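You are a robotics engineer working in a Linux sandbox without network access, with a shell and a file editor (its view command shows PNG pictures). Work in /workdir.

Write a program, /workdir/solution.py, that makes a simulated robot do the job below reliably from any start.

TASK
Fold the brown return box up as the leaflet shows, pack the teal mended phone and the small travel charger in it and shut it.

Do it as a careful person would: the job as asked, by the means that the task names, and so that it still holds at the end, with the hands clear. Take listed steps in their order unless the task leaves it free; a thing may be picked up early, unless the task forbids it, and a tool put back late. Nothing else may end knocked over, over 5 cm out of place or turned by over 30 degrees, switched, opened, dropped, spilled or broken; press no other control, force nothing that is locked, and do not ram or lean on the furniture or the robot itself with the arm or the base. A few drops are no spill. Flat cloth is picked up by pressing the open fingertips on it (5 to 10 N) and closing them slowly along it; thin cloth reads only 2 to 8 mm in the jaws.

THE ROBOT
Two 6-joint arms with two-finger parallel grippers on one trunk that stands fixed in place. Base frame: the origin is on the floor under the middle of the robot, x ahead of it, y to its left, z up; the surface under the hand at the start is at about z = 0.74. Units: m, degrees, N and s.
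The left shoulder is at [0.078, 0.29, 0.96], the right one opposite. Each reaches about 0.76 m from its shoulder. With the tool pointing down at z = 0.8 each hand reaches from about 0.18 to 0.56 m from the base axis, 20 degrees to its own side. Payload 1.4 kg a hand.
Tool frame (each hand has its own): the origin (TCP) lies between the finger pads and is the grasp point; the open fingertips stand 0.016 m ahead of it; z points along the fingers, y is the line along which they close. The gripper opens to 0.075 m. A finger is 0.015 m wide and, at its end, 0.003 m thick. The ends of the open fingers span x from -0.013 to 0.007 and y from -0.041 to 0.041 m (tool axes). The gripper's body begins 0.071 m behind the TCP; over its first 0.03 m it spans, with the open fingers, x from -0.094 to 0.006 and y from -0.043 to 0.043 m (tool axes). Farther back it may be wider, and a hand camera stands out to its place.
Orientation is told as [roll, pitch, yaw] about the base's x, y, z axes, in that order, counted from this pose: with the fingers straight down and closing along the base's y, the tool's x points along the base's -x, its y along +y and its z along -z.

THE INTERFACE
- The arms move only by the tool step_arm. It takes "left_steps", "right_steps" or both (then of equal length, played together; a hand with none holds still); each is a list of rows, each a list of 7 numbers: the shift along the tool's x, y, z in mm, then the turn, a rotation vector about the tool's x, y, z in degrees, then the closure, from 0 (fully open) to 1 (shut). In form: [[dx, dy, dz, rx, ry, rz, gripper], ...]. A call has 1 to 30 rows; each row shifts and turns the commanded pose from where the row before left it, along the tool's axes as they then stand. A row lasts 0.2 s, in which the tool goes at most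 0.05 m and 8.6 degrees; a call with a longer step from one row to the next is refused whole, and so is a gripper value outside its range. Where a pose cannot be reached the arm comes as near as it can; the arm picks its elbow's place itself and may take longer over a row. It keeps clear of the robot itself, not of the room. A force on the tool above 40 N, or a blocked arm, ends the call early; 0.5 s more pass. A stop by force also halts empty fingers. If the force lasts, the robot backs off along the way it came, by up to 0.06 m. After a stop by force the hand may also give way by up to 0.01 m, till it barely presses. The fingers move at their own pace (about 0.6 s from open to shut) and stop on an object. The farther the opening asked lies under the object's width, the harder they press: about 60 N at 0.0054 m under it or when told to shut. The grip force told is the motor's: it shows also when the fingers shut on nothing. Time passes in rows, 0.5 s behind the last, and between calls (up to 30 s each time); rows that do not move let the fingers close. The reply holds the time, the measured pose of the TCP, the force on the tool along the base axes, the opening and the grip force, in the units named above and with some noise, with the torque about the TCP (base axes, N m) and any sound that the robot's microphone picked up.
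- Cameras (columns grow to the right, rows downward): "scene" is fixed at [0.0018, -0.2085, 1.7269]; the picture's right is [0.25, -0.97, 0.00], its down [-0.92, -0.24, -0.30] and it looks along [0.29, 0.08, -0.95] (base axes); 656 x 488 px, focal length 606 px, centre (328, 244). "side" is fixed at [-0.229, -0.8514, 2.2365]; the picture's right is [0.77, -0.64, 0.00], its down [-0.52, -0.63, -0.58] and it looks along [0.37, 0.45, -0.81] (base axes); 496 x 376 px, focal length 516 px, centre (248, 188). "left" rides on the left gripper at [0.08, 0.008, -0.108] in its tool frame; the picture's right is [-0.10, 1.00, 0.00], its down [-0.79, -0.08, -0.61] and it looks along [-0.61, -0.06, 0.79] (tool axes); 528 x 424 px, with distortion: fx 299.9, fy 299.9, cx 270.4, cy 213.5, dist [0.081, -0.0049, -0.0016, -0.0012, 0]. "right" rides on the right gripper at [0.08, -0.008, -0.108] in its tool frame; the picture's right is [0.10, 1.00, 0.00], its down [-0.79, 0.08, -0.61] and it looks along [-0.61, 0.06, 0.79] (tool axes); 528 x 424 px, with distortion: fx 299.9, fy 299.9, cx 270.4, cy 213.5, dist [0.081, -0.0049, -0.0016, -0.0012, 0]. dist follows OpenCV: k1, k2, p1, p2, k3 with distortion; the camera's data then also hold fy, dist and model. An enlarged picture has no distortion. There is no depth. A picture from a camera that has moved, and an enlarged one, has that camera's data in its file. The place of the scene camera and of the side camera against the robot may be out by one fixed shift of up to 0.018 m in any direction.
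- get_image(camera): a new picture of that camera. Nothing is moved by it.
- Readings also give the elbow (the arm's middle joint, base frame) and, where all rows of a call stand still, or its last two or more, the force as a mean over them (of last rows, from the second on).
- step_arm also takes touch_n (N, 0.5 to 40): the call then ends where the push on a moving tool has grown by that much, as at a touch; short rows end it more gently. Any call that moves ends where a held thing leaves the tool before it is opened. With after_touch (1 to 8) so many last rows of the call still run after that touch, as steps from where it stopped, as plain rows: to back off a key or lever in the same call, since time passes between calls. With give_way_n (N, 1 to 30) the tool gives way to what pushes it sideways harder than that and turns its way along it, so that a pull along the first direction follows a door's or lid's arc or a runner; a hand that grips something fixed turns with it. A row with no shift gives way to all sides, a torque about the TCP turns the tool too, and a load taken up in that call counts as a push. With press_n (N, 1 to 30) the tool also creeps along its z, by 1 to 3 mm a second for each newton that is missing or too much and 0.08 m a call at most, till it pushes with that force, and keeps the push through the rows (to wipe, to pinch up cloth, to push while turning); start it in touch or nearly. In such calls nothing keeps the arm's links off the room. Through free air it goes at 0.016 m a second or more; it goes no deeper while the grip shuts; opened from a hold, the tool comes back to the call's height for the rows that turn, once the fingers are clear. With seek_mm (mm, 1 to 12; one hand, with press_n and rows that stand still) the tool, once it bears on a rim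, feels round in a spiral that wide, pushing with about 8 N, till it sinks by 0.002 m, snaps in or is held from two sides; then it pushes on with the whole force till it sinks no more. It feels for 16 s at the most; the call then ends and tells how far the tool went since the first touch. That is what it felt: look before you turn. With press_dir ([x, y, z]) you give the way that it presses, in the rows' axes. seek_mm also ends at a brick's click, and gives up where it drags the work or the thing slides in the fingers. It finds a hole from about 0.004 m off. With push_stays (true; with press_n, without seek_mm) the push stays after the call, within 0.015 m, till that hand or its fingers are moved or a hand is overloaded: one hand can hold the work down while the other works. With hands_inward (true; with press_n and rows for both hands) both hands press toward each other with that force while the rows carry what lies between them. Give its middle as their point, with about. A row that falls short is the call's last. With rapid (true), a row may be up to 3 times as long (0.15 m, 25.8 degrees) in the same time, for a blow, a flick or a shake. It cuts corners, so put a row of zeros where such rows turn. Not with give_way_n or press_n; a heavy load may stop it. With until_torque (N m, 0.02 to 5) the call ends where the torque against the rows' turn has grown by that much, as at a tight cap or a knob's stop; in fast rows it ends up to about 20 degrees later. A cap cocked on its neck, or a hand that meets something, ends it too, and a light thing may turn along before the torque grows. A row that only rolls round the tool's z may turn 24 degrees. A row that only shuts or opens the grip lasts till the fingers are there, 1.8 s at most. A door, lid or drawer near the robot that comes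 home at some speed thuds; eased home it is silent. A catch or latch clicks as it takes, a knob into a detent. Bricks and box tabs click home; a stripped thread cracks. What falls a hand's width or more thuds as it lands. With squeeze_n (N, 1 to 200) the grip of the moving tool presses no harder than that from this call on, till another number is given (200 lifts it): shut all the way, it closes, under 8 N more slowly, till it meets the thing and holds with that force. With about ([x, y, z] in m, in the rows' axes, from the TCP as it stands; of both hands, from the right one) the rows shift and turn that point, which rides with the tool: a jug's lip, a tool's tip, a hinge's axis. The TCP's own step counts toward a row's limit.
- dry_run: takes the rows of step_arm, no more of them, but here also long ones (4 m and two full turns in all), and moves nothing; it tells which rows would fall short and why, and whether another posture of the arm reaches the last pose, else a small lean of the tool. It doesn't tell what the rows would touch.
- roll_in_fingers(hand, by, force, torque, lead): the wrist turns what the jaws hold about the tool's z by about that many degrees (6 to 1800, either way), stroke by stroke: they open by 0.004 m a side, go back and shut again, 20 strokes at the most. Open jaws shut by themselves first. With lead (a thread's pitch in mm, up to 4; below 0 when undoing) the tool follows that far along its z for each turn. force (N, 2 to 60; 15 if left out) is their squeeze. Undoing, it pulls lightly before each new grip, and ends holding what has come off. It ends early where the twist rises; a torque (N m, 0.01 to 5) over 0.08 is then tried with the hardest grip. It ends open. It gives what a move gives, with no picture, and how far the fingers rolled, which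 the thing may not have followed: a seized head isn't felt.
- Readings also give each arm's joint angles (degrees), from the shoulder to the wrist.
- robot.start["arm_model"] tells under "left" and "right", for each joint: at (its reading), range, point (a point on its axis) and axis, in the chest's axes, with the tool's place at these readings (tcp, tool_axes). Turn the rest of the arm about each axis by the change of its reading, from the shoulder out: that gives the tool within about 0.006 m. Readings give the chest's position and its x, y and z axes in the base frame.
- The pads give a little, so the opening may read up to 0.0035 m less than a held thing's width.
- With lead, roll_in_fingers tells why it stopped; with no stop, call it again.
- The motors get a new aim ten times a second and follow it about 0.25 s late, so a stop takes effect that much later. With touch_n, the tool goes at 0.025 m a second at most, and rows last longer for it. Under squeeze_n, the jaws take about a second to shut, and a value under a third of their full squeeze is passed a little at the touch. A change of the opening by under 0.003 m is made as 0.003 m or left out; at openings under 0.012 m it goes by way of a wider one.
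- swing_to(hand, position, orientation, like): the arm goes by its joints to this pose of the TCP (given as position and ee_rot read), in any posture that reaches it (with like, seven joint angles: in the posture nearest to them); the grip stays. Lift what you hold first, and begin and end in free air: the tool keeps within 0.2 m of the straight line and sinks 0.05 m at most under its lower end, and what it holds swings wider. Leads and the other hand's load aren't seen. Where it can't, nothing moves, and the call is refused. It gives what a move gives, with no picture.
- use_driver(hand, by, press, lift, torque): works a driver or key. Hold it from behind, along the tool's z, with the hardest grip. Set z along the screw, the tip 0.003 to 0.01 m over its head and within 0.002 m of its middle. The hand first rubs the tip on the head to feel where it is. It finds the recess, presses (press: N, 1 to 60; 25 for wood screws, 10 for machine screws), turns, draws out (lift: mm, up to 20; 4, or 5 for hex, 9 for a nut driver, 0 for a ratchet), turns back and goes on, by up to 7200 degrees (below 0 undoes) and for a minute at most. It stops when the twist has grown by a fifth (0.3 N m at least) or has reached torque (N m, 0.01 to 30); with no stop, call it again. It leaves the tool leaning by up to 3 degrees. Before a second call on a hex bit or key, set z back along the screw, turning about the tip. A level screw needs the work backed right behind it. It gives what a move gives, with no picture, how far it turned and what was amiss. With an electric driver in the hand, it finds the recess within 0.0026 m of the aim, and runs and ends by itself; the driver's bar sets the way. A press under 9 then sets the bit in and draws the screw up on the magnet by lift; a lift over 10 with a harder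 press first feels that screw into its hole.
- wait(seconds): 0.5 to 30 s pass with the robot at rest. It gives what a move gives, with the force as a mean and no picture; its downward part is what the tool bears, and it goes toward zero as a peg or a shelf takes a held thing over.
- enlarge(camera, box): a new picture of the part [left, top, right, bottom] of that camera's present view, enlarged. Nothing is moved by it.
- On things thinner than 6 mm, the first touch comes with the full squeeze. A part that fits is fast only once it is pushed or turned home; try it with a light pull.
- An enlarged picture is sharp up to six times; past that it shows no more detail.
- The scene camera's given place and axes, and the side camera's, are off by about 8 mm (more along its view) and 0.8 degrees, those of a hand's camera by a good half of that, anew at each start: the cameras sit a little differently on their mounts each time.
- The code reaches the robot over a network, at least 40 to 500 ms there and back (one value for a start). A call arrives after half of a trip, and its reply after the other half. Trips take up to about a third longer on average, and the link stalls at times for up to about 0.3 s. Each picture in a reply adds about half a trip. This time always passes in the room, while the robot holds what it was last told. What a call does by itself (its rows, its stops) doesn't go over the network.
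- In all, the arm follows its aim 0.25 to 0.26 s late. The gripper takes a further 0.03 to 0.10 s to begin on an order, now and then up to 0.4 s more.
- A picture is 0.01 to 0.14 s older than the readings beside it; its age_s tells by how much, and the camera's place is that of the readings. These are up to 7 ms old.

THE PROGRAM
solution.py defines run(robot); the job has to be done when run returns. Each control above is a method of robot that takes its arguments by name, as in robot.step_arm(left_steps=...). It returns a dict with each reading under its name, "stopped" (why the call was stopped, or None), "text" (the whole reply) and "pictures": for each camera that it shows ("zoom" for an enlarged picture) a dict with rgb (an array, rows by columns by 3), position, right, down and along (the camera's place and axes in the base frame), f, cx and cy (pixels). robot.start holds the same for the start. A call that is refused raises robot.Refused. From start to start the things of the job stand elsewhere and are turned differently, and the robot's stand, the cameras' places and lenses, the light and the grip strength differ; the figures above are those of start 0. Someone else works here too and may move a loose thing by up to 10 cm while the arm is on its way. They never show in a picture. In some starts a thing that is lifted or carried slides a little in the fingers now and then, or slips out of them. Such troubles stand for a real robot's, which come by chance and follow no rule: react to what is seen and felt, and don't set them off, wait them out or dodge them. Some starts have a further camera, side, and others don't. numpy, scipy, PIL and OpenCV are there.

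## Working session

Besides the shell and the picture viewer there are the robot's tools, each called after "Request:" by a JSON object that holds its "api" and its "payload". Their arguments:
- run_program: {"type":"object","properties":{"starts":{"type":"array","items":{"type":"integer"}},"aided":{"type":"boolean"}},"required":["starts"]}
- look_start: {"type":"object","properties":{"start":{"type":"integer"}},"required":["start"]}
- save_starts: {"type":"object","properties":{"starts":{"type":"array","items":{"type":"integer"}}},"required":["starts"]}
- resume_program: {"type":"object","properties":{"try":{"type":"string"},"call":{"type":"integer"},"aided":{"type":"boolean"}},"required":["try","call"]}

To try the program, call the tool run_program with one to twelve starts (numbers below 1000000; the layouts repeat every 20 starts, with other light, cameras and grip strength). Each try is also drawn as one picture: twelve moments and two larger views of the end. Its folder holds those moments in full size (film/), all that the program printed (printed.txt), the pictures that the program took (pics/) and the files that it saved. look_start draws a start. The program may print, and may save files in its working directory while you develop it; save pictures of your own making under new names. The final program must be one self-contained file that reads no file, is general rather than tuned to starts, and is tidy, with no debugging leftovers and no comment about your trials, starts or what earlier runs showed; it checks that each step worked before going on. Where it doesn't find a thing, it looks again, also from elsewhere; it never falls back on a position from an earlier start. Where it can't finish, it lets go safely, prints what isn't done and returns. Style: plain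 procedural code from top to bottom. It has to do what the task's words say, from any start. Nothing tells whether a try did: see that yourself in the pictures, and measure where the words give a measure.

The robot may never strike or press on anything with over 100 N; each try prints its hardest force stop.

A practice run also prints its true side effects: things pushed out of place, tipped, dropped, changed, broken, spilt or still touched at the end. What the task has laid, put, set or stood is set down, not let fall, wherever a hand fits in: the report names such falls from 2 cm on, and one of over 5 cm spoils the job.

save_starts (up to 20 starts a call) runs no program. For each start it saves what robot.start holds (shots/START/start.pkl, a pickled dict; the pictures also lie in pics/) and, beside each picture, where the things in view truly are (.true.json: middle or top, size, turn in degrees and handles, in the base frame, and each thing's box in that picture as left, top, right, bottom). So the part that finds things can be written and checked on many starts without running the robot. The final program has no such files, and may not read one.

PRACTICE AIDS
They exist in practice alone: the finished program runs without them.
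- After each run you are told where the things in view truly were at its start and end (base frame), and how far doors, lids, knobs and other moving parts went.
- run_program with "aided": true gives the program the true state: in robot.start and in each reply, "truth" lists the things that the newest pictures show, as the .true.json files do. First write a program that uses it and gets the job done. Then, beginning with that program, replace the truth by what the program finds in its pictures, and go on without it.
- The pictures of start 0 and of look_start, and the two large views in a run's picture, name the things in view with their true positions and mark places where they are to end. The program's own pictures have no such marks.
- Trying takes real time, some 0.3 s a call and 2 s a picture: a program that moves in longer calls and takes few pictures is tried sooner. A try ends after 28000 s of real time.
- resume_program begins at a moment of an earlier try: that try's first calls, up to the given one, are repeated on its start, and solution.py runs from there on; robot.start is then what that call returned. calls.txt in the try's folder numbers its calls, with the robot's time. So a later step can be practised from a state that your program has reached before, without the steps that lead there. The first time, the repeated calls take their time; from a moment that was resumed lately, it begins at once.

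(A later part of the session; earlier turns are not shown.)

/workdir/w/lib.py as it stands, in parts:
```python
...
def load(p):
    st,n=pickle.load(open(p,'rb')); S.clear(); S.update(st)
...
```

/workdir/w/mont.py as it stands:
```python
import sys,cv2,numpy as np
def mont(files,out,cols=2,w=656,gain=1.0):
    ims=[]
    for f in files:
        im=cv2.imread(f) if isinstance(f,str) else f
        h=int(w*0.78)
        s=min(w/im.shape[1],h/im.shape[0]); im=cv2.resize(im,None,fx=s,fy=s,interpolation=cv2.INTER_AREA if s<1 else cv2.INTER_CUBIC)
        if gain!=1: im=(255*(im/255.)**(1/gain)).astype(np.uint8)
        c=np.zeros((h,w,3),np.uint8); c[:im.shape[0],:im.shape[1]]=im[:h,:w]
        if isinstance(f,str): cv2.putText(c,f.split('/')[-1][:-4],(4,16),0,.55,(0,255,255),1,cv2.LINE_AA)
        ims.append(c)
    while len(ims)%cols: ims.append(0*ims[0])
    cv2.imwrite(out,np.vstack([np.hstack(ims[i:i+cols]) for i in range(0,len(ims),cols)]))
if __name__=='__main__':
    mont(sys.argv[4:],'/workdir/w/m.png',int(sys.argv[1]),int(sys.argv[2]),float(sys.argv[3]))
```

Request:
{"api": "run_program", "payload": {"starts": [53,45,47,59,42,54,55,56,58], "aided": true}}

```text
start 53: the program ran to its end; ended at 175 s after 111 calls; force stops 0; side effects: none; picture: runs/165_start53/film.png
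truly, at the start (base frame, m): brown return box middle [0.463, 0.085, 0.747], turned 119.0 degrees; teal mended phone middle [0.235, -0.242, 0.754], turned -90.0 degrees; brown return box inside top [0.462, 0.084, 0.749], turned 119.0 degrees; small travel charger middle [0.317, -0.254, 0.757], turned -95.0 degrees; brown return box left lid wing middle [0.369, -0.073, 0.747], turned to 0.0 degrees (shut 90.0, open 0.0); brown return box lid flap middle [0.264, -0.027, 0.747], turned to 0.0 degrees (shut 90.0, open 0.0); brown return box lid middle [0.326, 0.008, 0.747], turned to 0.0 degrees (shut 90.0, open 0.0); black work board middle [0.457, -0.154, 0.743], turned -89.0 degrees; brown return box left back ear middle [0.443, -0.042, 0.747], turned to 0.0 degrees (shut 90.0, open 0.0); brown return box back wall middle [0.392, 0.045, 0.747], turned to -0.0 degrees (shut 90.0, open 0.0); brown return box right lid wing middle [0.279, 0.086, 0.747], turned to 0.0 degrees (shut 90.0, open 0.0); brown return box left side middle [0.513, -0.003, 0.747], turned to 0.0 degrees (shut 90.0, open 0.0); brown return box right back ear middle [0.343, 0.133, 0.747], turned to 0.0 degrees (shut 90.0, open 0.0); brown return box right side middle [0.413, 0.173, 0.747], turned to 0.0 degrees (shut 90.0, open 0.0); leaflet middle [0.619, -0.296, 0.879], turned -89.0 degrees; brown return box right front ear middle [0.485, 0.214, 0.747], turned to -0.0 degrees (shut 90.0, open 0.0)
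truly, at the end (base frame, m): brown return box middle [0.463, 0.085, 0.747], turned 119.0 degrees; teal mended phone middle [0.233, -0.24, 0.769], turned -89.0 degrees; brown return box inside top [0.462, 0.084, 0.749], turned 119.0 degrees; small travel charger middle [0.313, -0.256, 0.762], turned -90.0 degrees; brown return box right side middle [0.413, 0.173, 0.747], turned to 0.0 degrees (shut 90.0, open 0.0); brown return box right back ear middle [0.343, 0.133, 0.747], turned to 0.0 degrees (shut 90.0, open 0.0); brown return box right front ear middle [0.485, 0.214, 0.747], turned to -0.0 degrees (shut 90.0, open 0.0); brown return box right lid wing middle [0.279, 0.086, 0.747], turned to 0.0 degrees (shut 90.0, open 0.0)
truly, parts that move: brown return box left lid wing turns from 90 (shut) to 0 (open) degrees: 0 at the start, 0 to 0 on the way, 0 at the end; brown return box lid flap turns from 90 (shut) to 0 (open) degrees: 0 at the start, 0 to 0 on the way, 0 at the end; brown return box lid turns from 90 (shut) to 0 (open) degrees: 0 at the start, 0 to 0 on the way, 0 at the end; brown return box left back ear turns from 90 (shut) to 0 (open) degrees: 0 at the start, 0 to 0 on the way, 0 at the end; brown return box back wall turns from 90 (shut) to 0 (open) degrees: -0 at the start, -0 to -0 on the way, 0 at the end; brown return box right lid wing turns from 90 (shut) to 0 (open) degrees: 0 at the start, 0 to 0 on the way, 0 at the end; brown return box left side turns from 90 (shut) to 0 (open) degrees: 0 at the start, 0 to 0 on the way, 0 at the end; brown return box right back ear turns from 90 (shut) to 0 (open) degrees: 0 at the start, 0 to 0 on the way, 0 at the end
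cal 0.66 2.1 [(7, 4), (7, 10)] edge 0.193 1 0.195
taking r[ -78 -362    4] w66 F[-1  0  0] box+117-8+126t0 |  
taken r[ -80 -361    3] w16 F[ 1 -2  5] box+117-8+126t0 |  
phone the phone is not in the fingers
phone the phone is not where it was
taking r[   3 -356   11] w52 F[ 0  0 -1] box+117-8+126t0 |  
taken r[   5 -355   11] w22 F[0 0 0] box+117-8+126t0 |  
charger True [(array([ 7., -6., -4.]), 89)]

start 45: the program ran to its end; ended at 171 s after 97 calls; force stops 0; side effects: none; picture: runs/165_start45/film.png
truly, at the start (base frame, m): brown return box middle [0.481, 0.249, 0.747], turned 134.0 degrees; teal mended phone middle [0.525, -0.035, 0.754], turned 40.0 degrees; brown return box inside top [0.479, 0.248, 0.749], turned 134.0 degrees; small travel charger middle [0.305, -0.094, 0.757], turned -83.0 degrees; brown return box right back ear middle [0.352, 0.265, 0.747], turned to 0.0 degrees (shut 90.0, open 0.0); brown return box right side middle [0.41, 0.321, 0.747], turned to 0.0 degrees (shut 90.0, open 0.0); brown return box right lid wing middle [0.303, 0.202, 0.747], turned to 0.0 degrees (shut 90.0, open 0.0); brown return box back wall middle [0.422, 0.192, 0.747], turned to -0.0 degrees (shut 90.0, open 0.0); brown return box lid middle [0.368, 0.139, 0.747], turned to 0.0 degrees (shut 90.0, open 0.0); brown return box right front ear middle [0.469, 0.379, 0.747], turned to -0.0 degrees (shut 90.0, open 0.0); brown return box front wall middle [0.539, 0.306, 0.747], turned to -0.0 degrees (shut 90.0, open 0.0); brown return box lid flap middle [0.317, 0.089, 0.747], turned to 0.0 degrees (shut 90.0, open 0.0); brown return box wall top middle [0.555, 0.322, 0.747], turned to 0.0 degrees (shut 90.0, open 0.0); brown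 return box left back ear middle [0.494, 0.121, 0.747], turned to 0.0 degrees (shut 90.0, open 0.0); brown return box left side middle [0.551, 0.177, 0.747], turned to 0.0 degrees (shut 90.0, open 0.0); brown return box inner wall middle [0.571, 0.338, 0.747], turned to 0.0 degrees (shut 90.0, open 0.0)
truly, at the end (base frame, m): brown return box middle [0.481, 0.249, 0.747], turned 134.0 degrees; teal mended phone middle [0.52, -0.037, 0.754], turned 40.0 degrees; brown return box inside top [0.479, 0.248, 0.749], turned 134.0 degrees; small travel charger middle [0.299, -0.098, 0.757], turned -86.0 degrees; brown return box right side middle [0.41, 0.321, 0.747], turned to 0.0 degrees (shut 90.0, open 0.0); brown return box right back ear middle [0.352, 0.265, 0.747], turned to 0.0 degrees (shut 90.0, open 0.0); brown return box right front ear middle [0.469, 0.379, 0.747], turned to -0.0 degrees (shut 90.0, open 0.0); brown return box right lid wing middle [0.303, 0.202, 0.747], turned to 0.0 degrees (shut 90.0, open 0.0); brown return box back wall middle [0.422, 0.192, 0.747], turned to -0.0 degrees (shut 90.0, open 0.0); brown return box front wall middle [0.539, 0.306, 0.747], turned to 0.0 degrees (shut 90.0, open 0.0); brown return box lid middle [0.368, 0.139, 0.747], turned to 0.0 degrees (shut 90.0, open 0.0); brown return box wall top middle [0.555, 0.322, 0.747], turned to 0.0 degrees (shut 90.0, open 0.0); brown return box inner wall middle [0.571, 0.338, 0.747], turned to 0.0 degrees (shut 90.0, open 0.0); brown return box lid flap middle [0.317, 0.089, 0.747], turned to 0.0 degrees (shut 90.0, open 0.0)
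truly, parts that move: brown return box right back ear turns from 90 (shut) to 0 (open) degrees: 0 at the start, 0 to 0 on the way, 0 at the end; brown return box right side turns from 90 (shut) to 0 (open) degrees: 0 at the start, 0 to 0 on the way, 0 at the end; brown return box right lid wing turns from 90 (shut) to 0 (open) degrees: 0 at the start, 0 to 0 on the way, 0 at the end; brown return box back wall turns from 90 (shut) to 0 (open) degrees: -0 at the start, -0 to -0 on the way, -0 at the end; brown return box lid turns from 90 (shut) to 0 (open) degrees: 0 at the start, 0 to 0 on the way, 0 at the end; brown return box right front ear turns from 90 (shut) to 0 (open) degrees: -0 at the start, -0 to -0 on the way, -0 at the end; brown return box front wall turns from 90 (shut) to 0 (open) degrees: -0 at the start, -0 to -0 on the way, 0 at the end; brown return box lid flap turns from 90 (shut) to 0 (open) degrees: 0 at the start, 0 to 0 on the way, 0 at the end
cal 0.74 2.6 [(7, 6), (7, 8)] edge 0.348 3 0.249
taking r[ 170 -146    5] w66 F[ 1  0 -1] box+95+136+141t0 |  
taken r[ 170 -146    6] w45 F[-1 -1  1] box+95+136+141t0 |  
phone True [(array([-9.,  1.,  3.]), 0)]
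taking r[ -40 -222   11] w52 F[ 1  1 -1] box+95+136+141t0 |  
taken r[ -39 -220   11] w31 F[1 1 0] box+95+136+141t0 |  
charger True [(array([ 7., -2., -1.]), 0)]

start 47: the program ran to its end; ended at 170 s after 100 calls; force stops 0; side effects: none; picture: runs/165_start47/film.png
truly, at the start (base frame, m): brown return box middle [0.507, 0.18, 0.747], turned 7.0 degrees; teal mended phone middle [0.541, -0.162, 0.754], turned 64.0 degrees; brown return box inside top [0.507, 0.182, 0.749], turned 7.0 degrees; small travel charger middle [0.411, -0.083, 0.757], turned 56.0 degrees; brown return box left lid wing middle [0.397, 0.327, 0.747], turned to 0.0 degrees (shut 90.0, open 0.0); brown return box lid flap middle [0.479, 0.407, 0.747], turned to -0.0 degrees (shut 90.0, open 0.0); brown return box left back ear middle [0.397, 0.247, 0.747], turned to 0.0 degrees (shut 90.0, open 0.0); brown return box lid middle [0.488, 0.336, 0.747], turned to -0.0 degrees (shut 90.0, open 0.0); brown return box back wall middle [0.497, 0.261, 0.747], turned to 0.0 degrees (shut 90.0, open 0.0); brown return box right lid wing middle [0.578, 0.35, 0.747], turned to 0.0 degrees (shut 90.0, open 0.0); brown return box left side middle [0.407, 0.167, 0.747], turned to -0.0 degrees (shut 90.0, open 0.0)
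truly, at the end (base frame, m): brown return box middle [0.507, 0.18, 0.747], turned 7.0 degrees; teal mended phone middle [0.532, -0.161, 0.754], turned 63.0 degrees; brown return box inside top [0.507, 0.182, 0.749], turned 7.0 degrees; small travel charger middle [0.405, -0.085, 0.757], turned 55.0 degrees; brown return box left lid wing middle [0.397, 0.327, 0.747], turned to 0.0 degrees (shut 90.0, open 0.0); brown return box lid flap middle [0.479, 0.407, 0.747], turned to -0.0 degrees (shut 90.0, open 0.0); brown return box left back ear middle [0.397, 0.247, 0.747], turned to 0.0 degrees (shut 90.0, open 0.0); brown return box lid middle [0.488, 0.336, 0.747], turned to -0.0 degrees (shut 90.0, open 0.0); brown return box back wall middle [0.497, 0.261, 0.747], turned to 0.0 degrees (shut 90.0, open 0.0); brown return box left side middle [0.407, 0.167, 0.747], turned to -0.0 degrees (shut 90.0, open 0.0)
truly, parts that move: brown return box left lid wing turns from 90 (shut) to 0 (open) degrees: 0 at the start, 0 to 0 on the way, 0 at the end; brown return box lid flap turns from 90 (shut) to 0 (open) degrees: -0 at the start, -0 to -0 on the way, -0 at the end; brown return box left back ear turns from 90 (shut) to 0 (open) degrees: 0 at the start, 0 to 0 on the way, 0 at the end; brown return box lid turns from 90 (shut) to 0 (open) degrees: -0 at the start, -0 to -0 on the way, -0 at the end; brown return box back wall turns from 90 (shut) to 0 (open) degrees: 0 at the start, 0 to 0 on the way, 0 at the end; brown return box right lid wing turns from 90 (shut) to 0 (open) degrees: 0 at the start, 0 to 0 on the way, 0 at the end; brown return box left side turns from 90 (shut) to 0 (open) degrees: -0 at the start, -0 to -0 on the way, -0 at the end; brown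 return box left front ear turns from 90 (shut) to 0 (open) degrees: -0 at the start, -0 to -0 on the way, -0 at the end
cal 0.87 3.4 [(7, 4), (7, 6)] edge 0.31 -1 0.388
phone 0.06 [-6.8 -3.5  0. ] -1.02
taking r[ 135 -267    2] w66 F[ 0 -1 -1] box+80+75+13t0 |  
taken r[ 137 -267    6] w45 F[0 0 1] box+80+75+13t0 |  
phone True [(array([-9., -5.,  3.]), 0)]
charger 0.06 [-7.4 -0.7  0. ] -0.09
taking r[  -2 -205   12] w52 F[-1  0 -1] box+80+75+13t0 |  
taken r[  -2 -205   13] w31 F[1 0 0] box+80+75+13t0 |  
charger True [(array([-13.,  -6.,   7.]), 1)]

start 59: the program ran to its end; ended at 146 s after 97 calls; force stops 0; side effects: none; picture: runs/165_start59/film.png
truly, at the start (base frame, m): brown return box middle [0.487, 0.169, 0.747], turned -20.0 degrees; teal mended phone middle [0.529, -0.157, 0.754], turned 62.0 degrees; brown return box inside top [0.488, 0.17, 0.749], turned -20.0 degrees; small travel charger middle [0.493, -0.052, 0.757], turned 148.0 degrees; brown return box left lid wing middle [0.455, 0.35, 0.747], turned to 0.0 degrees (shut 90.0, open 0.0); brown return box left back ear middle [0.419, 0.278, 0.747], turned to 0.0 degrees (shut 90.0, open 0.0); brown return box lid flap middle [0.564, 0.384, 0.747], turned to -0.0 degrees (shut 90.0, open 0.0); brown return box lid middle [0.54, 0.317, 0.747], turned to -0.0 degrees (shut 90.0, open 0.0); brown return box left side middle [0.392, 0.203, 0.747], turned to 0.0 degrees (shut 90.0, open 0.0); brown return box back wall middle [0.515, 0.245, 0.747], turned to 0.0 degrees (shut 90.0, open 0.0); brown return box right lid wing middle [0.627, 0.289, 0.747], turned to 0.0 degrees (shut 90.0, open 0.0)
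truly, at the end (base frame, m): brown return box middle [0.487, 0.169, 0.747], turned -20.0 degrees; teal mended phone middle [0.526, -0.158, 0.754], turned 62.0 degrees; brown return box inside top [0.488, 0.17, 0.749], turned -20.0 degrees; small travel charger middle [0.491, -0.052, 0.757], turned 149.0 degrees; brown return box left lid wing middle [0.455, 0.35, 0.747], turned to 0.0 degrees (shut 90.0, open 0.0); brown return box left back ear middle [0.419, 0.278, 0.747], turned to 0.0 degrees (shut 90.0, open 0.0); brown return box left side middle [0.392, 0.203, 0.747], turned to 0.0 degrees (shut 90.0, open 0.0); brown return box lid middle [0.54, 0.317, 0.747], turned to -0.0 degrees (shut 90.0, open 0.0); brown return box lid flap middle [0.564, 0.384, 0.747], turned to -0.0 degrees (shut 90.0, open 0.0); brown return box back wall middle [0.515, 0.245, 0.747], turned to 0.0 degrees (shut 90.0, open 0.0); brown return box left front ear middle [0.364, 0.125, 0.747], turned to 0.0 degrees (shut 90.0, open 0.0)
truly, parts that move: brown return box left lid wing turns from 90 (shut) to 0 (open) degrees: 0 at the start, 0 to 0 on the way, 0 at the end; brown return box left back ear turns from 90 (shut) to 0 (open) degrees: 0 at the start, 0 to 0 on the way, 0 at the end; brown return box lid flap turns from 90 (shut) to 0 (open) degrees: -0 at the start, -0 to -0 on the way, -0 at the end; brown return box lid turns from 90 (shut) to 0 (open) degrees: -0 at the start, -0 to -0 on the way, -0 at the end; brown return box left side turns from 90 (shut) to 0 (open) degrees: 0 at the start, 0 to 0 on the way, 0 at the end; brown return box back wall turns from 90 (shut) to 0 (open) degrees: 0 at the start, 0 to 0 on the way, 0 at the end; brown return box right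 lid wing turns from 90 (shut) to 0 (open) degrees: 0 at the start, 0 to 0 on the way, 0 at the end; brown return box left front ear turns from 90 (shut) to 0 (open) degrees: 0 at the start, 0 to 0 on the way, 0 at the end
cal 0.62 1.7 [(7, 0), (7, 10)] edge 0.313 -3 0.343
taking r[ 173 -249    4] w66 F[2 0 0] box+95+72-13t0 |  
taken r[ 173 -249    3] w45 F[-1 -1  1] box+95+72-13t0 |  
phone True [(array([-5., -2., -3.]), 0)]
taking r[ 134 -150   10] w52 F[1 0 0] box+95+72-13t0 |  
taken r[ 134 -150   10] w31 F[-1  0  4] box+95+72-13t0 |  
charger True [(array([ 6.,  0., -2.]), 0)]

start 42: the program ran to its end; ended at 144 s after 97 calls; force stops 0; side effects: none; picture: runs/165_start42/film.png
truly, at the start (base frame, m): brown return box middle [0.51, 0.247, 0.747], turned 135.0 degrees; teal mended phone middle [0.472, -0.142, 0.754], turned -161.0 degrees; brown return box inside top [0.508, 0.246, 0.749], turned 135.0 degrees; small travel charger middle [0.411, -0.047, 0.757], turned -152.0 degrees; brown return box right front ear middle [0.497, 0.377, 0.747], turned to -0.0 degrees (shut 90.0, open 0.0); brown return box right side middle [0.439, 0.319, 0.747], turned to 0.0 degrees (shut 90.0, open 0.0); brown return box right back ear middle [0.382, 0.262, 0.747], turned to 0.0 degrees (shut 90.0, open 0.0); brown return box right lid wing middle [0.332, 0.2, 0.747], turned to 0.0 degrees (shut 90.0, open 0.0); brown return box front wall middle [0.568, 0.304, 0.747], turned to -0.0 degrees (shut 90.0, open 0.0); brown return box wall top middle [0.584, 0.32, 0.747], turned to 0.0 degrees (shut 90.0, open 0.0); brown return box inner wall middle [0.6, 0.336, 0.747], turned to 0.0 degrees (shut 90.0, open 0.0)
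truly, at the end (base frame, m): brown return box middle [0.51, 0.247, 0.747], turned 135.0 degrees; teal mended phone middle [0.467, -0.144, 0.754], turned -162.0 degrees; brown return box inside top [0.508, 0.246, 0.749], turned 135.0 degrees; small travel charger middle [0.409, -0.049, 0.757], turned -152.0 degrees; brown return box right back ear middle [0.382, 0.262, 0.747], turned to 0.0 degrees (shut 90.0, open 0.0); brown return box right side middle [0.439, 0.319, 0.747], turned to 0.0 degrees (shut 90.0, open 0.0); brown return box right lid wing middle [0.332, 0.2, 0.747], turned to 0.0 degrees (shut 90.0, open 0.0); brown return box right front ear middle [0.497, 0.377, 0.747], turned to -0.0 degrees (shut 90.0, open 0.0); brown return box back wall middle [0.452, 0.19, 0.747], turned to -0.0 degrees (shut 90.0, open 0.0); brown return box lid middle [0.398, 0.136, 0.747], turned to 0.0 degrees (shut 90.0, open 0.0); brown return box front wall middle [0.568, 0.304, 0.747], turned to -0.0 degrees (shut 90.0, open 0.0)
truly, parts that move: brown return box right front ear turns from 90 (shut) to 0 (open) degrees: -0 at the start, -0 to -0 on the way, -0 at the end; brown return box right side turns from 90 (shut) to 0 (open) degrees: 0 at the start, 0 to 0 on the way, 0 at the end; brown return box right back ear turns from 90 (shut) to 0 (open) degrees: 0 at the start, 0 to 0 on the way, 0 at the end; brown return box right lid wing turns from 90 (shut) to 0 (open) degrees: 0 at the start, 0 to 0 on the way, 0 at the end; brown return box front wall turns from 90 (shut) to 0 (open) degrees: -0 at the start, -0 to -0 on the way, -0 at the end; brown return box wall top turns from 90 (shut) to 0 (open) degrees: 0 at the start, 0 to 0 on the way, 0 at the end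; brown return box inner wall turns from 90 (shut) to 0 (open) degrees: 0 at the start, 0 to 0 on the way, 0 at the end; brown return box back wall turns from 90 (shut) to 0 (open) degrees: -0 at the start, -0 to -0 on the way, -0 at the end
cal 0.62 2.1 [(7, 10), (6, 8)] edge 0.343 0 0.295
taking r[ 147 -254    3] w66 F[ 2  1 -2] box+143+138+141t0 |  
taken r[ 147 -254    4] w45 F[2 1 0] box+143+138+141t0 |  
phone True [(array([-2.,  2., -3.]), 0)]
taking r[  85 -161   11] w52 F[-1 -1  0] box+143+138+141t0 |  
taken r[  85 -161   11] w31 F[ 0  0 -1] box+143+138+141t0 |  
charger True [(array([10.,  2., -1.]), 1)]

start 54: the program ran to its end; ended at 141 s after 97 calls; force stops 0; side effects: none; picture: runs/165_start54/film.png
truly, at the start (base frame, m): brown return box middle [0.516, 0.102, 0.747], turned 113.0 degrees; teal mended phone middle [0.485, -0.292, 0.754], turned -117.0 degrees; brown return box inside top [0.515, 0.102, 0.749], turned 113.0 degrees; small travel charger middle [0.33, -0.169, 0.757], turned 27.0 degrees; brown return box right back ear middle [0.403, 0.164, 0.747], turned to 0.0 degrees (shut 90.0, open 0.0); brown return box right side middle [0.477, 0.196, 0.747], turned to 0.0 degrees (shut 90.0, open 0.0); brown return box right lid wing middle [0.334, 0.125, 0.747], turned to 0.0 degrees (shut 90.0, open 0.0); brown return box right front ear middle [0.553, 0.227, 0.747], turned to -0.0 degrees (shut 90.0, open 0.0)
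truly, at the end (base frame, m): brown return box middle [0.516, 0.102, 0.747], turned 113.0 degrees; teal mended phone middle [0.482, -0.292, 0.754], turned -117.0 degrees; brown return box inside top [0.515, 0.102, 0.749], turned 113.0 degrees; small travel charger middle [0.328, -0.17, 0.757], turned 28.0 degrees; brown return box right back ear middle [0.403, 0.164, 0.747], turned to 0.0 degrees (shut 90.0, open 0.0); brown return box right lid wing middle [0.334, 0.125, 0.747], turned to 0.0 degrees (shut 90.0, open 0.0); brown return box right side middle [0.477, 0.196, 0.747], turned to 0.0 degrees (shut 90.0, open 0.0)
truly, parts that move: brown return box right back ear turns from 90 (shut) to 0 (open) degrees: 0 at the start, 0 to 0 on the way, 0 at the end; brown return box right side turns from 90 (shut) to 0 (open) degrees: 0 at the start, 0 to 0 on the way, 0 at the end; brown return box right lid wing turns from 90 (shut) to 0 (open) degrees: 0 at the start, 0 to 0 on the way, 0 at the end; brown return box right front ear turns from 90 (shut) to 0 (open) degrees: -0 at the start, -0 to -0 on the way, -0 at the end; brown return box back wall turns from 90 (shut) to 0 (open) degrees: -0 at the start, -0 to -0 on the way, -0 at the end; brown return box lid turns from 90 (shut) to 0 (open) degrees: 0 at the start, 0 to 0 on the way, 0 at the end; brown return box left back ear turns from 90 (shut) to 0 (open) degrees: 0 at the start, 0 to 0 on the way, 0 at the end; brown return box front wall turns from 90 (shut) to 0 (open) degrees: -0 at the start, -0 to -0 on the way, -0 at the end
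cal 0.67 2.0 [(7, 7), (7, 10)] edge 0.186 4 0.257
taking r[ 161 -385    4] w66 F[ 1  0 -2] box+154+10+119t0 |  
taken r[ 161 -385    4] w45 F[ 0  1 -1] box+154+10+119t0 |  
phone True [(array([-1.,  0., -2.]), 0)]
taking r[ -13 -285   11] w52 F[0 0 0] box+154+10+119t0 |  
taken r[ -14 -285   10] w31 F[-1  0  2] box+154+10+119t0 |  
charger True [(array([-13.,   1.,  -0.]), 0)]

start 55: the program ran to its end; ended at 161 s after 110 calls; force stops 0; side effects: none; picture: runs/165_start55/film.png
truly, at the start (base frame, m): brown return box middle [0.448, 0.102, 0.747], turned -93.0 degrees; teal mended phone middle [0.437, -0.17, 0.754], turned 100.0 degrees; brown return box inside top [0.45, 0.102, 0.749], turned -93.0 degrees; small travel charger middle [0.356, -0.198, 0.757], turned -155.0 degrees; brown return box right front ear middle [0.361, 0.005, 0.747], turned to -0.0 degrees (shut 90.0, open 0.0); black work board middle [0.453, -0.149, 0.743], turned -90.0 degrees; brown return box right side middle [0.444, 0.001, 0.747], turned to 0.0 degrees (shut 90.0, open 0.0); brown return box inner wall middle [0.322, 0.108, 0.747], turned to 0.0 degrees (shut 90.0, open 0.0); brown return box wall top middle [0.344, 0.107, 0.747], turned to 0.0 degrees (shut 90.0, open 0.0); brown return box front wall middle [0.367, 0.106, 0.747], turned to -0.0 degrees (shut 90.0, open 0.0); brown return box right back ear middle [0.524, -0.002, 0.747], turned to 0.0 degrees (shut 90.0, open 0.0); brown return box left front ear middle [0.371, 0.207, 0.747], turned to -0.0 degrees (shut 90.0, open 0.0); leaflet middle [0.612, -0.294, 0.879], turned -90.0 degrees; brown return box left side middle [0.453, 0.203, 0.747], turned to -0.0 degrees (shut 90.0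, open 0.0); brown return box back wall middle [0.529, 0.099, 0.747], turned to -0.0 degrees (shut 90.0, open 0.0); brown return box right lid wing middle [0.604, 0.004, 0.747], turned to 0.0 degrees (shut 90.0, open 0.0)
truly, at the end (base frame, m): brown return box middle [0.448, 0.102, 0.747], turned -93.0 degrees; teal mended phone middle [0.444, -0.107, 0.769], turned 99.0 degrees; brown return box inside top [0.45, 0.102, 0.749], turned -93.0 degrees; small travel charger middle [0.355, -0.198, 0.757], turned -156.0 degrees; brown return box left front ear middle [0.37, 0.207, 0.747], turned to -0.0 degrees (shut 90.0, open 0.0); brown return box left side middle [0.453, 0.203, 0.747], turned to -0.0 degrees (shut 90.0, open 0.0); brown return box inner wall middle [0.322, 0.108, 0.747], turned to 0.0 degrees (shut 90.0, open 0.0); brown return box wall top middle [0.344, 0.107, 0.747], turned to 0.0 degrees (shut 90.0, open 0.0); brown return box front wall middle [0.367, 0.106, 0.747], turned to -0.0 degrees (shut 90.0, open 0.0)
truly, parts that move: brown return box right front ear turns from 90 (shut) to 0 (open) degrees: -0 at the start, -0 to -0 on the way, -0 at the end; brown return box right side turns from 90 (shut) to 0 (open) degrees: 0 at the start, 0 to 0 on the way, 0 at the end; brown return box inner wall turns from 90 (shut) to 0 (open) degrees: 0 at the start, 0 to 0 on the way, 0 at the end; brown return box wall top turns from 90 (shut) to 0 (open) degrees: 0 at the start, 0 to 0 on the way, 0 at the end; brown return box front wall turns from 90 (shut) to 0 (open) degrees: -0 at the start, -0 to -0 on the way, -0 at the end; brown return box right back ear turns from 90 (shut) to 0 (open) degrees: 0 at the start, 0 to 0 on the way, 0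 at the end; brown return box left front ear turns from 90 (shut) to 0 (open) degrees: -0 at the start, -0 to -0 on the way, -0 at the end; brown return box left side turns from 90 (shut) to 0 (open) degrees: -0 at the start, -0 to -0 on the way, -0 at the end
cal 0.65 2.1 [(7, 10), (7, 10)] edge 0.193 0 0.193
phone 0.03 [4.3 7.7 0. ] -1.06
taking r[ 121 -262   10] w66 F[-9 -3 16] box+100+5-86t0 |  
taken r[ 146 -255   10] w0 F[-3 -1 11] box+100+5-86t0 |  
phone the phone is not in the fingers
phone the phone is not where it was
taking r[  44 -300   10] w52 F[0 0 1] box+100+5-86t0 |  
taken r[  44 -301    9] w31 F[1 0 4] box+100+5-86t0 |  
charger True [(array([ 1., -2., -0.]), 0)]

start 56: the program ran to its end; ended at 155 s after 91 calls; force stops 0; side effects: none; picture: runs/165_start56/film.png
truly, at the start (base frame, m): brown return box middle [0.427, 0.083, 0.747], turned -48.0 degrees; teal mended phone middle [0.303, -0.234, 0.754], turned 26.0 degrees; brown return box inside top [0.428, 0.084, 0.749], turned -48.0 degrees; small travel charger middle [0.311, -0.324, 0.757], turned 176.0 degrees; black work board middle [0.479, -0.204, 0.743], turned -91.0 degrees; brown return box right front ear middle [0.432, -0.048, 0.747], turned to -0.0 degrees (shut 90.0, open 0.0); leaflet middle [0.634, -0.353, 0.879], turned -91.0 degrees; brown return box inner wall middle [0.332, -0.002, 0.747], turned to 0.0 degrees (shut 90.0, open 0.0); brown return box wall top middle [0.349, 0.013, 0.747], turned to 0.0 degrees (shut 90.0, open 0.0); brown return box left back ear middle [0.42, 0.212, 0.747], turned to 0.0 degrees (shut 90.0, open 0.0); brown return box left lid wing middle [0.485, 0.257, 0.747], turned to 0.0 degrees (shut 90.0, open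 0.0); brown return box front wall middle [0.366, 0.029, 0.747], turned to -0.0 degrees (shut 90.0, open 0.0); brown return box right side middle [0.494, 0.007, 0.747], turned to -0.0 degrees (shut 90.0, open 0.0); brown return box left side middle [0.359, 0.158, 0.747], turned to 0.0 degrees (shut 90.0, open 0.0); brown return box left front ear middle [0.298, 0.103, 0.747], turned to 0.0 degrees (shut 90.0, open 0.0); brown return box lid middle [0.544, 0.187, 0.747], turned to -0.0 degrees (shut 90.0, open 0.0)
truly, at the end (base frame, m): brown return box middle [0.427, 0.083, 0.747], turned -48.0 degrees; teal mended phone middle [0.302, -0.235, 0.754], turned 26.0 degrees; brown return box inside top [0.428, 0.084, 0.749], turned -48.0 degrees; small travel charger middle [0.309, -0.324, 0.757], turned 177.0 degrees; brown return box left back ear middle [0.42, 0.212, 0.747], turned to 0.0 degrees (shut 90.0, open 0.0); brown return box left side middle [0.359, 0.158, 0.747], turned to 0.0 degrees (shut 90.0, open 0.0); brown return box left lid wing middle [0.485, 0.257, 0.747], turned to 0.0 degrees (shut 90.0, open 0.0); black work board middle [0.479, -0.204, 0.743], turned -91.0 degrees; brown return box left front ear middle [0.298, 0.103, 0.747], turned to 0.0 degrees (shut 90.0, open 0.0); leaflet middle [0.634, -0.353, 0.879], turned -91.0 degrees
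truly, parts that move: brown return box right front ear turns from 90 (shut) to 0 (open) degrees: -0 at the start, -0 to -0 on the way, -0 at the end; brown return box inner wall turns from 90 (shut) to 0 (open) degrees: 0 at the start, 0 to 0 on the way, 0 at the end; brown return box wall top turns from 90 (shut) to 0 (open) degrees: 0 at the start, 0 to 0 on the way, 0 at the end; brown return box left back ear turns from 90 (shut) to 0 (open) degrees: 0 at the start, 0 to 0 on the way, 0 at the end; brown return box left lid wing turns from 90 (shut) to 0 (open) degrees: 0 at the start, 0 to 0 on the way, 0 at the end; brown return box front wall turns from 90 (shut) to 0 (open) degrees: -0 at the start, -0 to -0 on the way, -0 at the end; brown return box right side turns from 90 (shut) to 0 (open) degrees: -0 at the start, -0 to -0 on the way, -0 at the end; brown return box left side turns from 90 (shut) to 0 (open) degrees: 0 at the start, 0 to 0 on the way, 0 at the end
cal 0.69 2.0 [(7, 6), (7, 10)] edge 0.133 -2 0.228
taking r[ -23 -310    2] w66 F[ 0  0 -2] box+78+20-43t0 |  
taken r[ -22 -310    2] w45 F[0 0 0] box+78+20-43t0 |  
phone True [(array([-7.,  0., -4.]), 0)]
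taking r[   1 -394   10] w52 F[0 0 0] box+78+20-43t0 |  
taken r[   0 -394   10] w31 F[-1  0  3] box+78+20-43t0 |  
charger True [(array([ 1., -1., -1.]), 0)]

start 58: the program ran to its end; ended at 148 s after 95 calls; force stops 0; side effects: none; picture: runs/165_start58/film.png
truly, at the start (base frame, m): brown return box middle [0.426, 0.084, 0.747], turned -26.0 degrees; teal mended phone middle [0.462, -0.308, 0.754], turned -12.0 degrees; brown return box inside top [0.426, 0.086, 0.749], turned -26.0 degrees; small travel charger middle [0.44, -0.213, 0.757], turned -26.0 degrees; brown return box left front ear middle [0.299, 0.054, 0.747], turned to 0.0 degrees (shut 90.0, open 0.0); brown return box left side middle [0.335, 0.128, 0.747], turned to 0.0 degrees (shut 90.0, open 0.0); brown return box front wall middle [0.39, 0.011, 0.747], turned to -0.0 degrees (shut 90.0, open 0.0); brown return box wall top middle [0.38, -0.01, 0.747], turned to -0.0 degrees (shut 90.0, open 0.0); brown return box left back ear middle [0.37, 0.2, 0.747], turned to 0.0 degrees (shut 90.0, open 0.0); brown return box inner wall middle [0.37, -0.03, 0.747], turned to 0.0 degrees (shut 90.0, open 0.0); brown return box back wall middle [0.461, 0.157, 0.747], turned to 0.0 degrees (shut 90.0, open 0.0); brown return box right front ear middle [0.48, -0.034, 0.747], turned to -0.0 degrees (shut 90.0, open 0.0); brown return box left lid wing middle [0.413, 0.267, 0.747], turned to 0.0 degrees (shut 90.0, open 0.0); brown return box right side middle [0.517, 0.04, 0.747], turned to -0.0 degrees (shut 90.0, open 0.0); brown return box lid middle [0.494, 0.226, 0.747], turned to -0.0 degrees (shut 90.0, open 0.0); brown return box right back ear middle [0.551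, 0.113, 0.747], turned to 0.0 degrees (shut 90.0, open 0.0)
truly, at the end (base frame, m): brown return box middle [0.426, 0.084, 0.747], turned -26.0 degrees; teal mended phone middle [0.459, -0.309, 0.754], turned -11.0 degrees; brown return box inside top [0.426, 0.086, 0.749], turned -26.0 degrees; small travel charger middle [0.437, -0.213, 0.757], turned -26.0 degrees; brown return box left lid wing middle [0.413, 0.267, 0.747], turned to 0.0 degrees (shut 90.0, open 0.0); brown return box left back ear middle [0.37, 0.2, 0.747], turned to 0.0 degrees (shut 90.0, open 0.0); brown return box left side middle [0.335, 0.128, 0.747], turned to 0.0 degrees (shut 90.0, open 0.0); brown return box lid flap middle [0.525, 0.29, 0.747], turned to -0.0 degrees (shut 90.0, open 0.0); brown return box lid middle [0.494, 0.226, 0.747], turned to -0.0 degrees (shut 90.0, open 0.0)
truly, parts that move: brown return box left front ear turns from 90 (shut) to 0 (open) degrees: 0 at the start, 0 to 0 on the way, 0 at the end; brown return box left side turns from 90 (shut) to 0 (open) degrees: 0 at the start, 0 to 0 on the way, 0 at the end; brown return box front wall turns from 90 (shut) to 0 (open) degrees: -0 at the start, -0 to -0 on the way, -0 at the end; brown return box wall top turns from 90 (shut) to 0 (open) degrees: -0 at the start, -0 to -0 on the way, -0 at the end; brown return box left back ear turns from 90 (shut) to 0 (open) degrees: 0 at the start, 0 to 0 on the way, 0 at the end; brown return box inner wall turns from 90 (shut) to 0 (open) degrees: 0 at the start, 0 to 0 on the way, 0 at the end; brown return box back wall turns from 90 (shut) to 0 (open) degrees: 0 at the start, 0 to 0 on the way, 0 at the end; brown return box right front ear turns from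 90 (shut) to 0 (open) degrees: -0 at the start, -0 to -0 on the way, -0 at the end
cal 0.62 2.0 [(7, 4), (7, 8)] edge 0.161 5 0.26
taking r[ 145 -382    4] w66 F[0 0 0] box+76+6-20t0 |  
taken r[ 144 -381    3] w45 F[ 0 -1  4] box+76+6-20t0 |  
phone True [(array([-8., -0., -3.]), 0)]
taking r[ 108 -286   10] w52 F[ 0  0 -1] box+76+6-20t0 |  
taken r[ 108 -285   11] w31 F[ 1 -1  1] box+76+6-20t0 |  
charger True [(array([-11.,   2.,   0.]), 0)]
```

```bash
cd /workdir; python3 w/mont.py 4 400 1.0 $(ls runs/165_start53/p_*tak*.png | sort -V) $(ls runs/165_start55/p_*.png | sort -V | head -5); python3 - <<'E'
import pickle,glob,numpy as np,re
for s in (53,55):
  for f in sorted(glob.glob(f'/workdir/runs/165_start{s}/p_*.pkl'),key=lambda f:int(re.search(r'p_(\d+)',f)[1])):
    p,t,_=pickle.load(open(f,'rb'))
    print(f[-18:],[(k[:8],np.round(np.array(v['centre'])*1000),v.get('yaw'),v.get('tilt')) for k,v in t.items() if 'phone' in k or 'charger' in k])
E
```

```text
t53/p_46_phone.pkl [('teal men', array([ 235., -242.,  754.]), -90.0, 0), ('small tr', array([ 317., -254.,  757.]), -95.0, 0)]
t53/p_49_phone.pkl [('teal men', array([ 235., -242.,  754.]), -90.0, 0), ('small tr', array([ 317., -254.,  757.]), -95.0, 0)]
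53/p_54_taking.pkl [('teal men', array([ 259., -240.,  769.]), -90.0, 89), ('small tr', array([ 317., -254.,  757.]), -95.0, 0)]
t53/p_56_taken.pkl [('teal men', array([ 233., -240.,  769.]), -89.0, 90), ('small tr', array([ 317., -254.,  757.]), -95.0, 0)]
t53/p_75_phone.pkl [('teal men', array([ 233., -240.,  769.]), -89.0, 90), ('small tr', array([ 317., -254.,  757.]), -95.0, 0)]
3/p_90_charger.pkl [('teal men', array([ 233., -240.,  769.]), -89.0, 90), ('small tr', array([ 317., -254.,  757.]), -95.0, 0)]
3/p_93_charger.pkl [('teal men', array([ 233., -240.,  769.]), -89.0, 90), ('small tr', array([ 317., -254.,  757.]), -95.0, 0)]
3/p_100_taking.pkl [('teal men', array([ 233., -240.,  769.]), -89.0, 90), ('small tr', array([ 328., -255.,  762.]), -90.0, 90)]
53/p_102_taken.pkl [('teal men', array([ 233., -240.,  769.]), -89.0, 90), ('small tr', array([ 317., -255.,  762.]), -90.0, 89)]
t55/p_46_phone.pkl [('teal men', array([ 437., -170.,  754.]), 100.0, 0), ('small tr', array([ 356., -198.,  757.]), -155.0, 0)]
t55/p_49_phone.pkl [('teal men', array([ 446., -153.,  754.]), 99.0, 0), ('small tr', array([ 356., -198.,  757.]), -155.0, 0)]
55/p_56_taking.pkl [('teal men', array([ 471., -104.,  754.]), 98.0, 0), ('small tr', array([ 356., -198.,  757.]), -155.0, 0)]
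t55/p_58_taken.pkl [('teal men', array([ 474., -102.,  754.]), 99.0, 0), ('small tr', array([ 356., -198.,  757.]), -155.0, 0)]
t55/p_75_phone.pkl [('teal men', array([ 444., -107.,  769.]), 99.0, 90), ('small tr', array([ 356., -198.,  757.]), -155.0, 0)]
5/p_92_charger.pkl [('teal men', array([ 444., -107.,  769.]), 99.0, 90), ('small tr', array([ 356., -198.,  757.]), -155.0, 0)]
5/p_95_charger.pkl [('teal men', array([ 444., -107.,  769.]), 99.0, 90), ('small tr', array([ 356., -198.,  757.]), -155.0, 0)]
55/p_99_taking.pkl [('teal men', array([ 444., -107.,  769.]), 99.0, 90), ('small tr', array([ 356., -198.,  757.]), -155.0, 0)]
55/p_101_taken.pkl [('teal men', array([ 444., -107.,  769.]), 99.0, 90), ('small tr', array([ 356., -198.,  758.]), -155.0, 0)]
```

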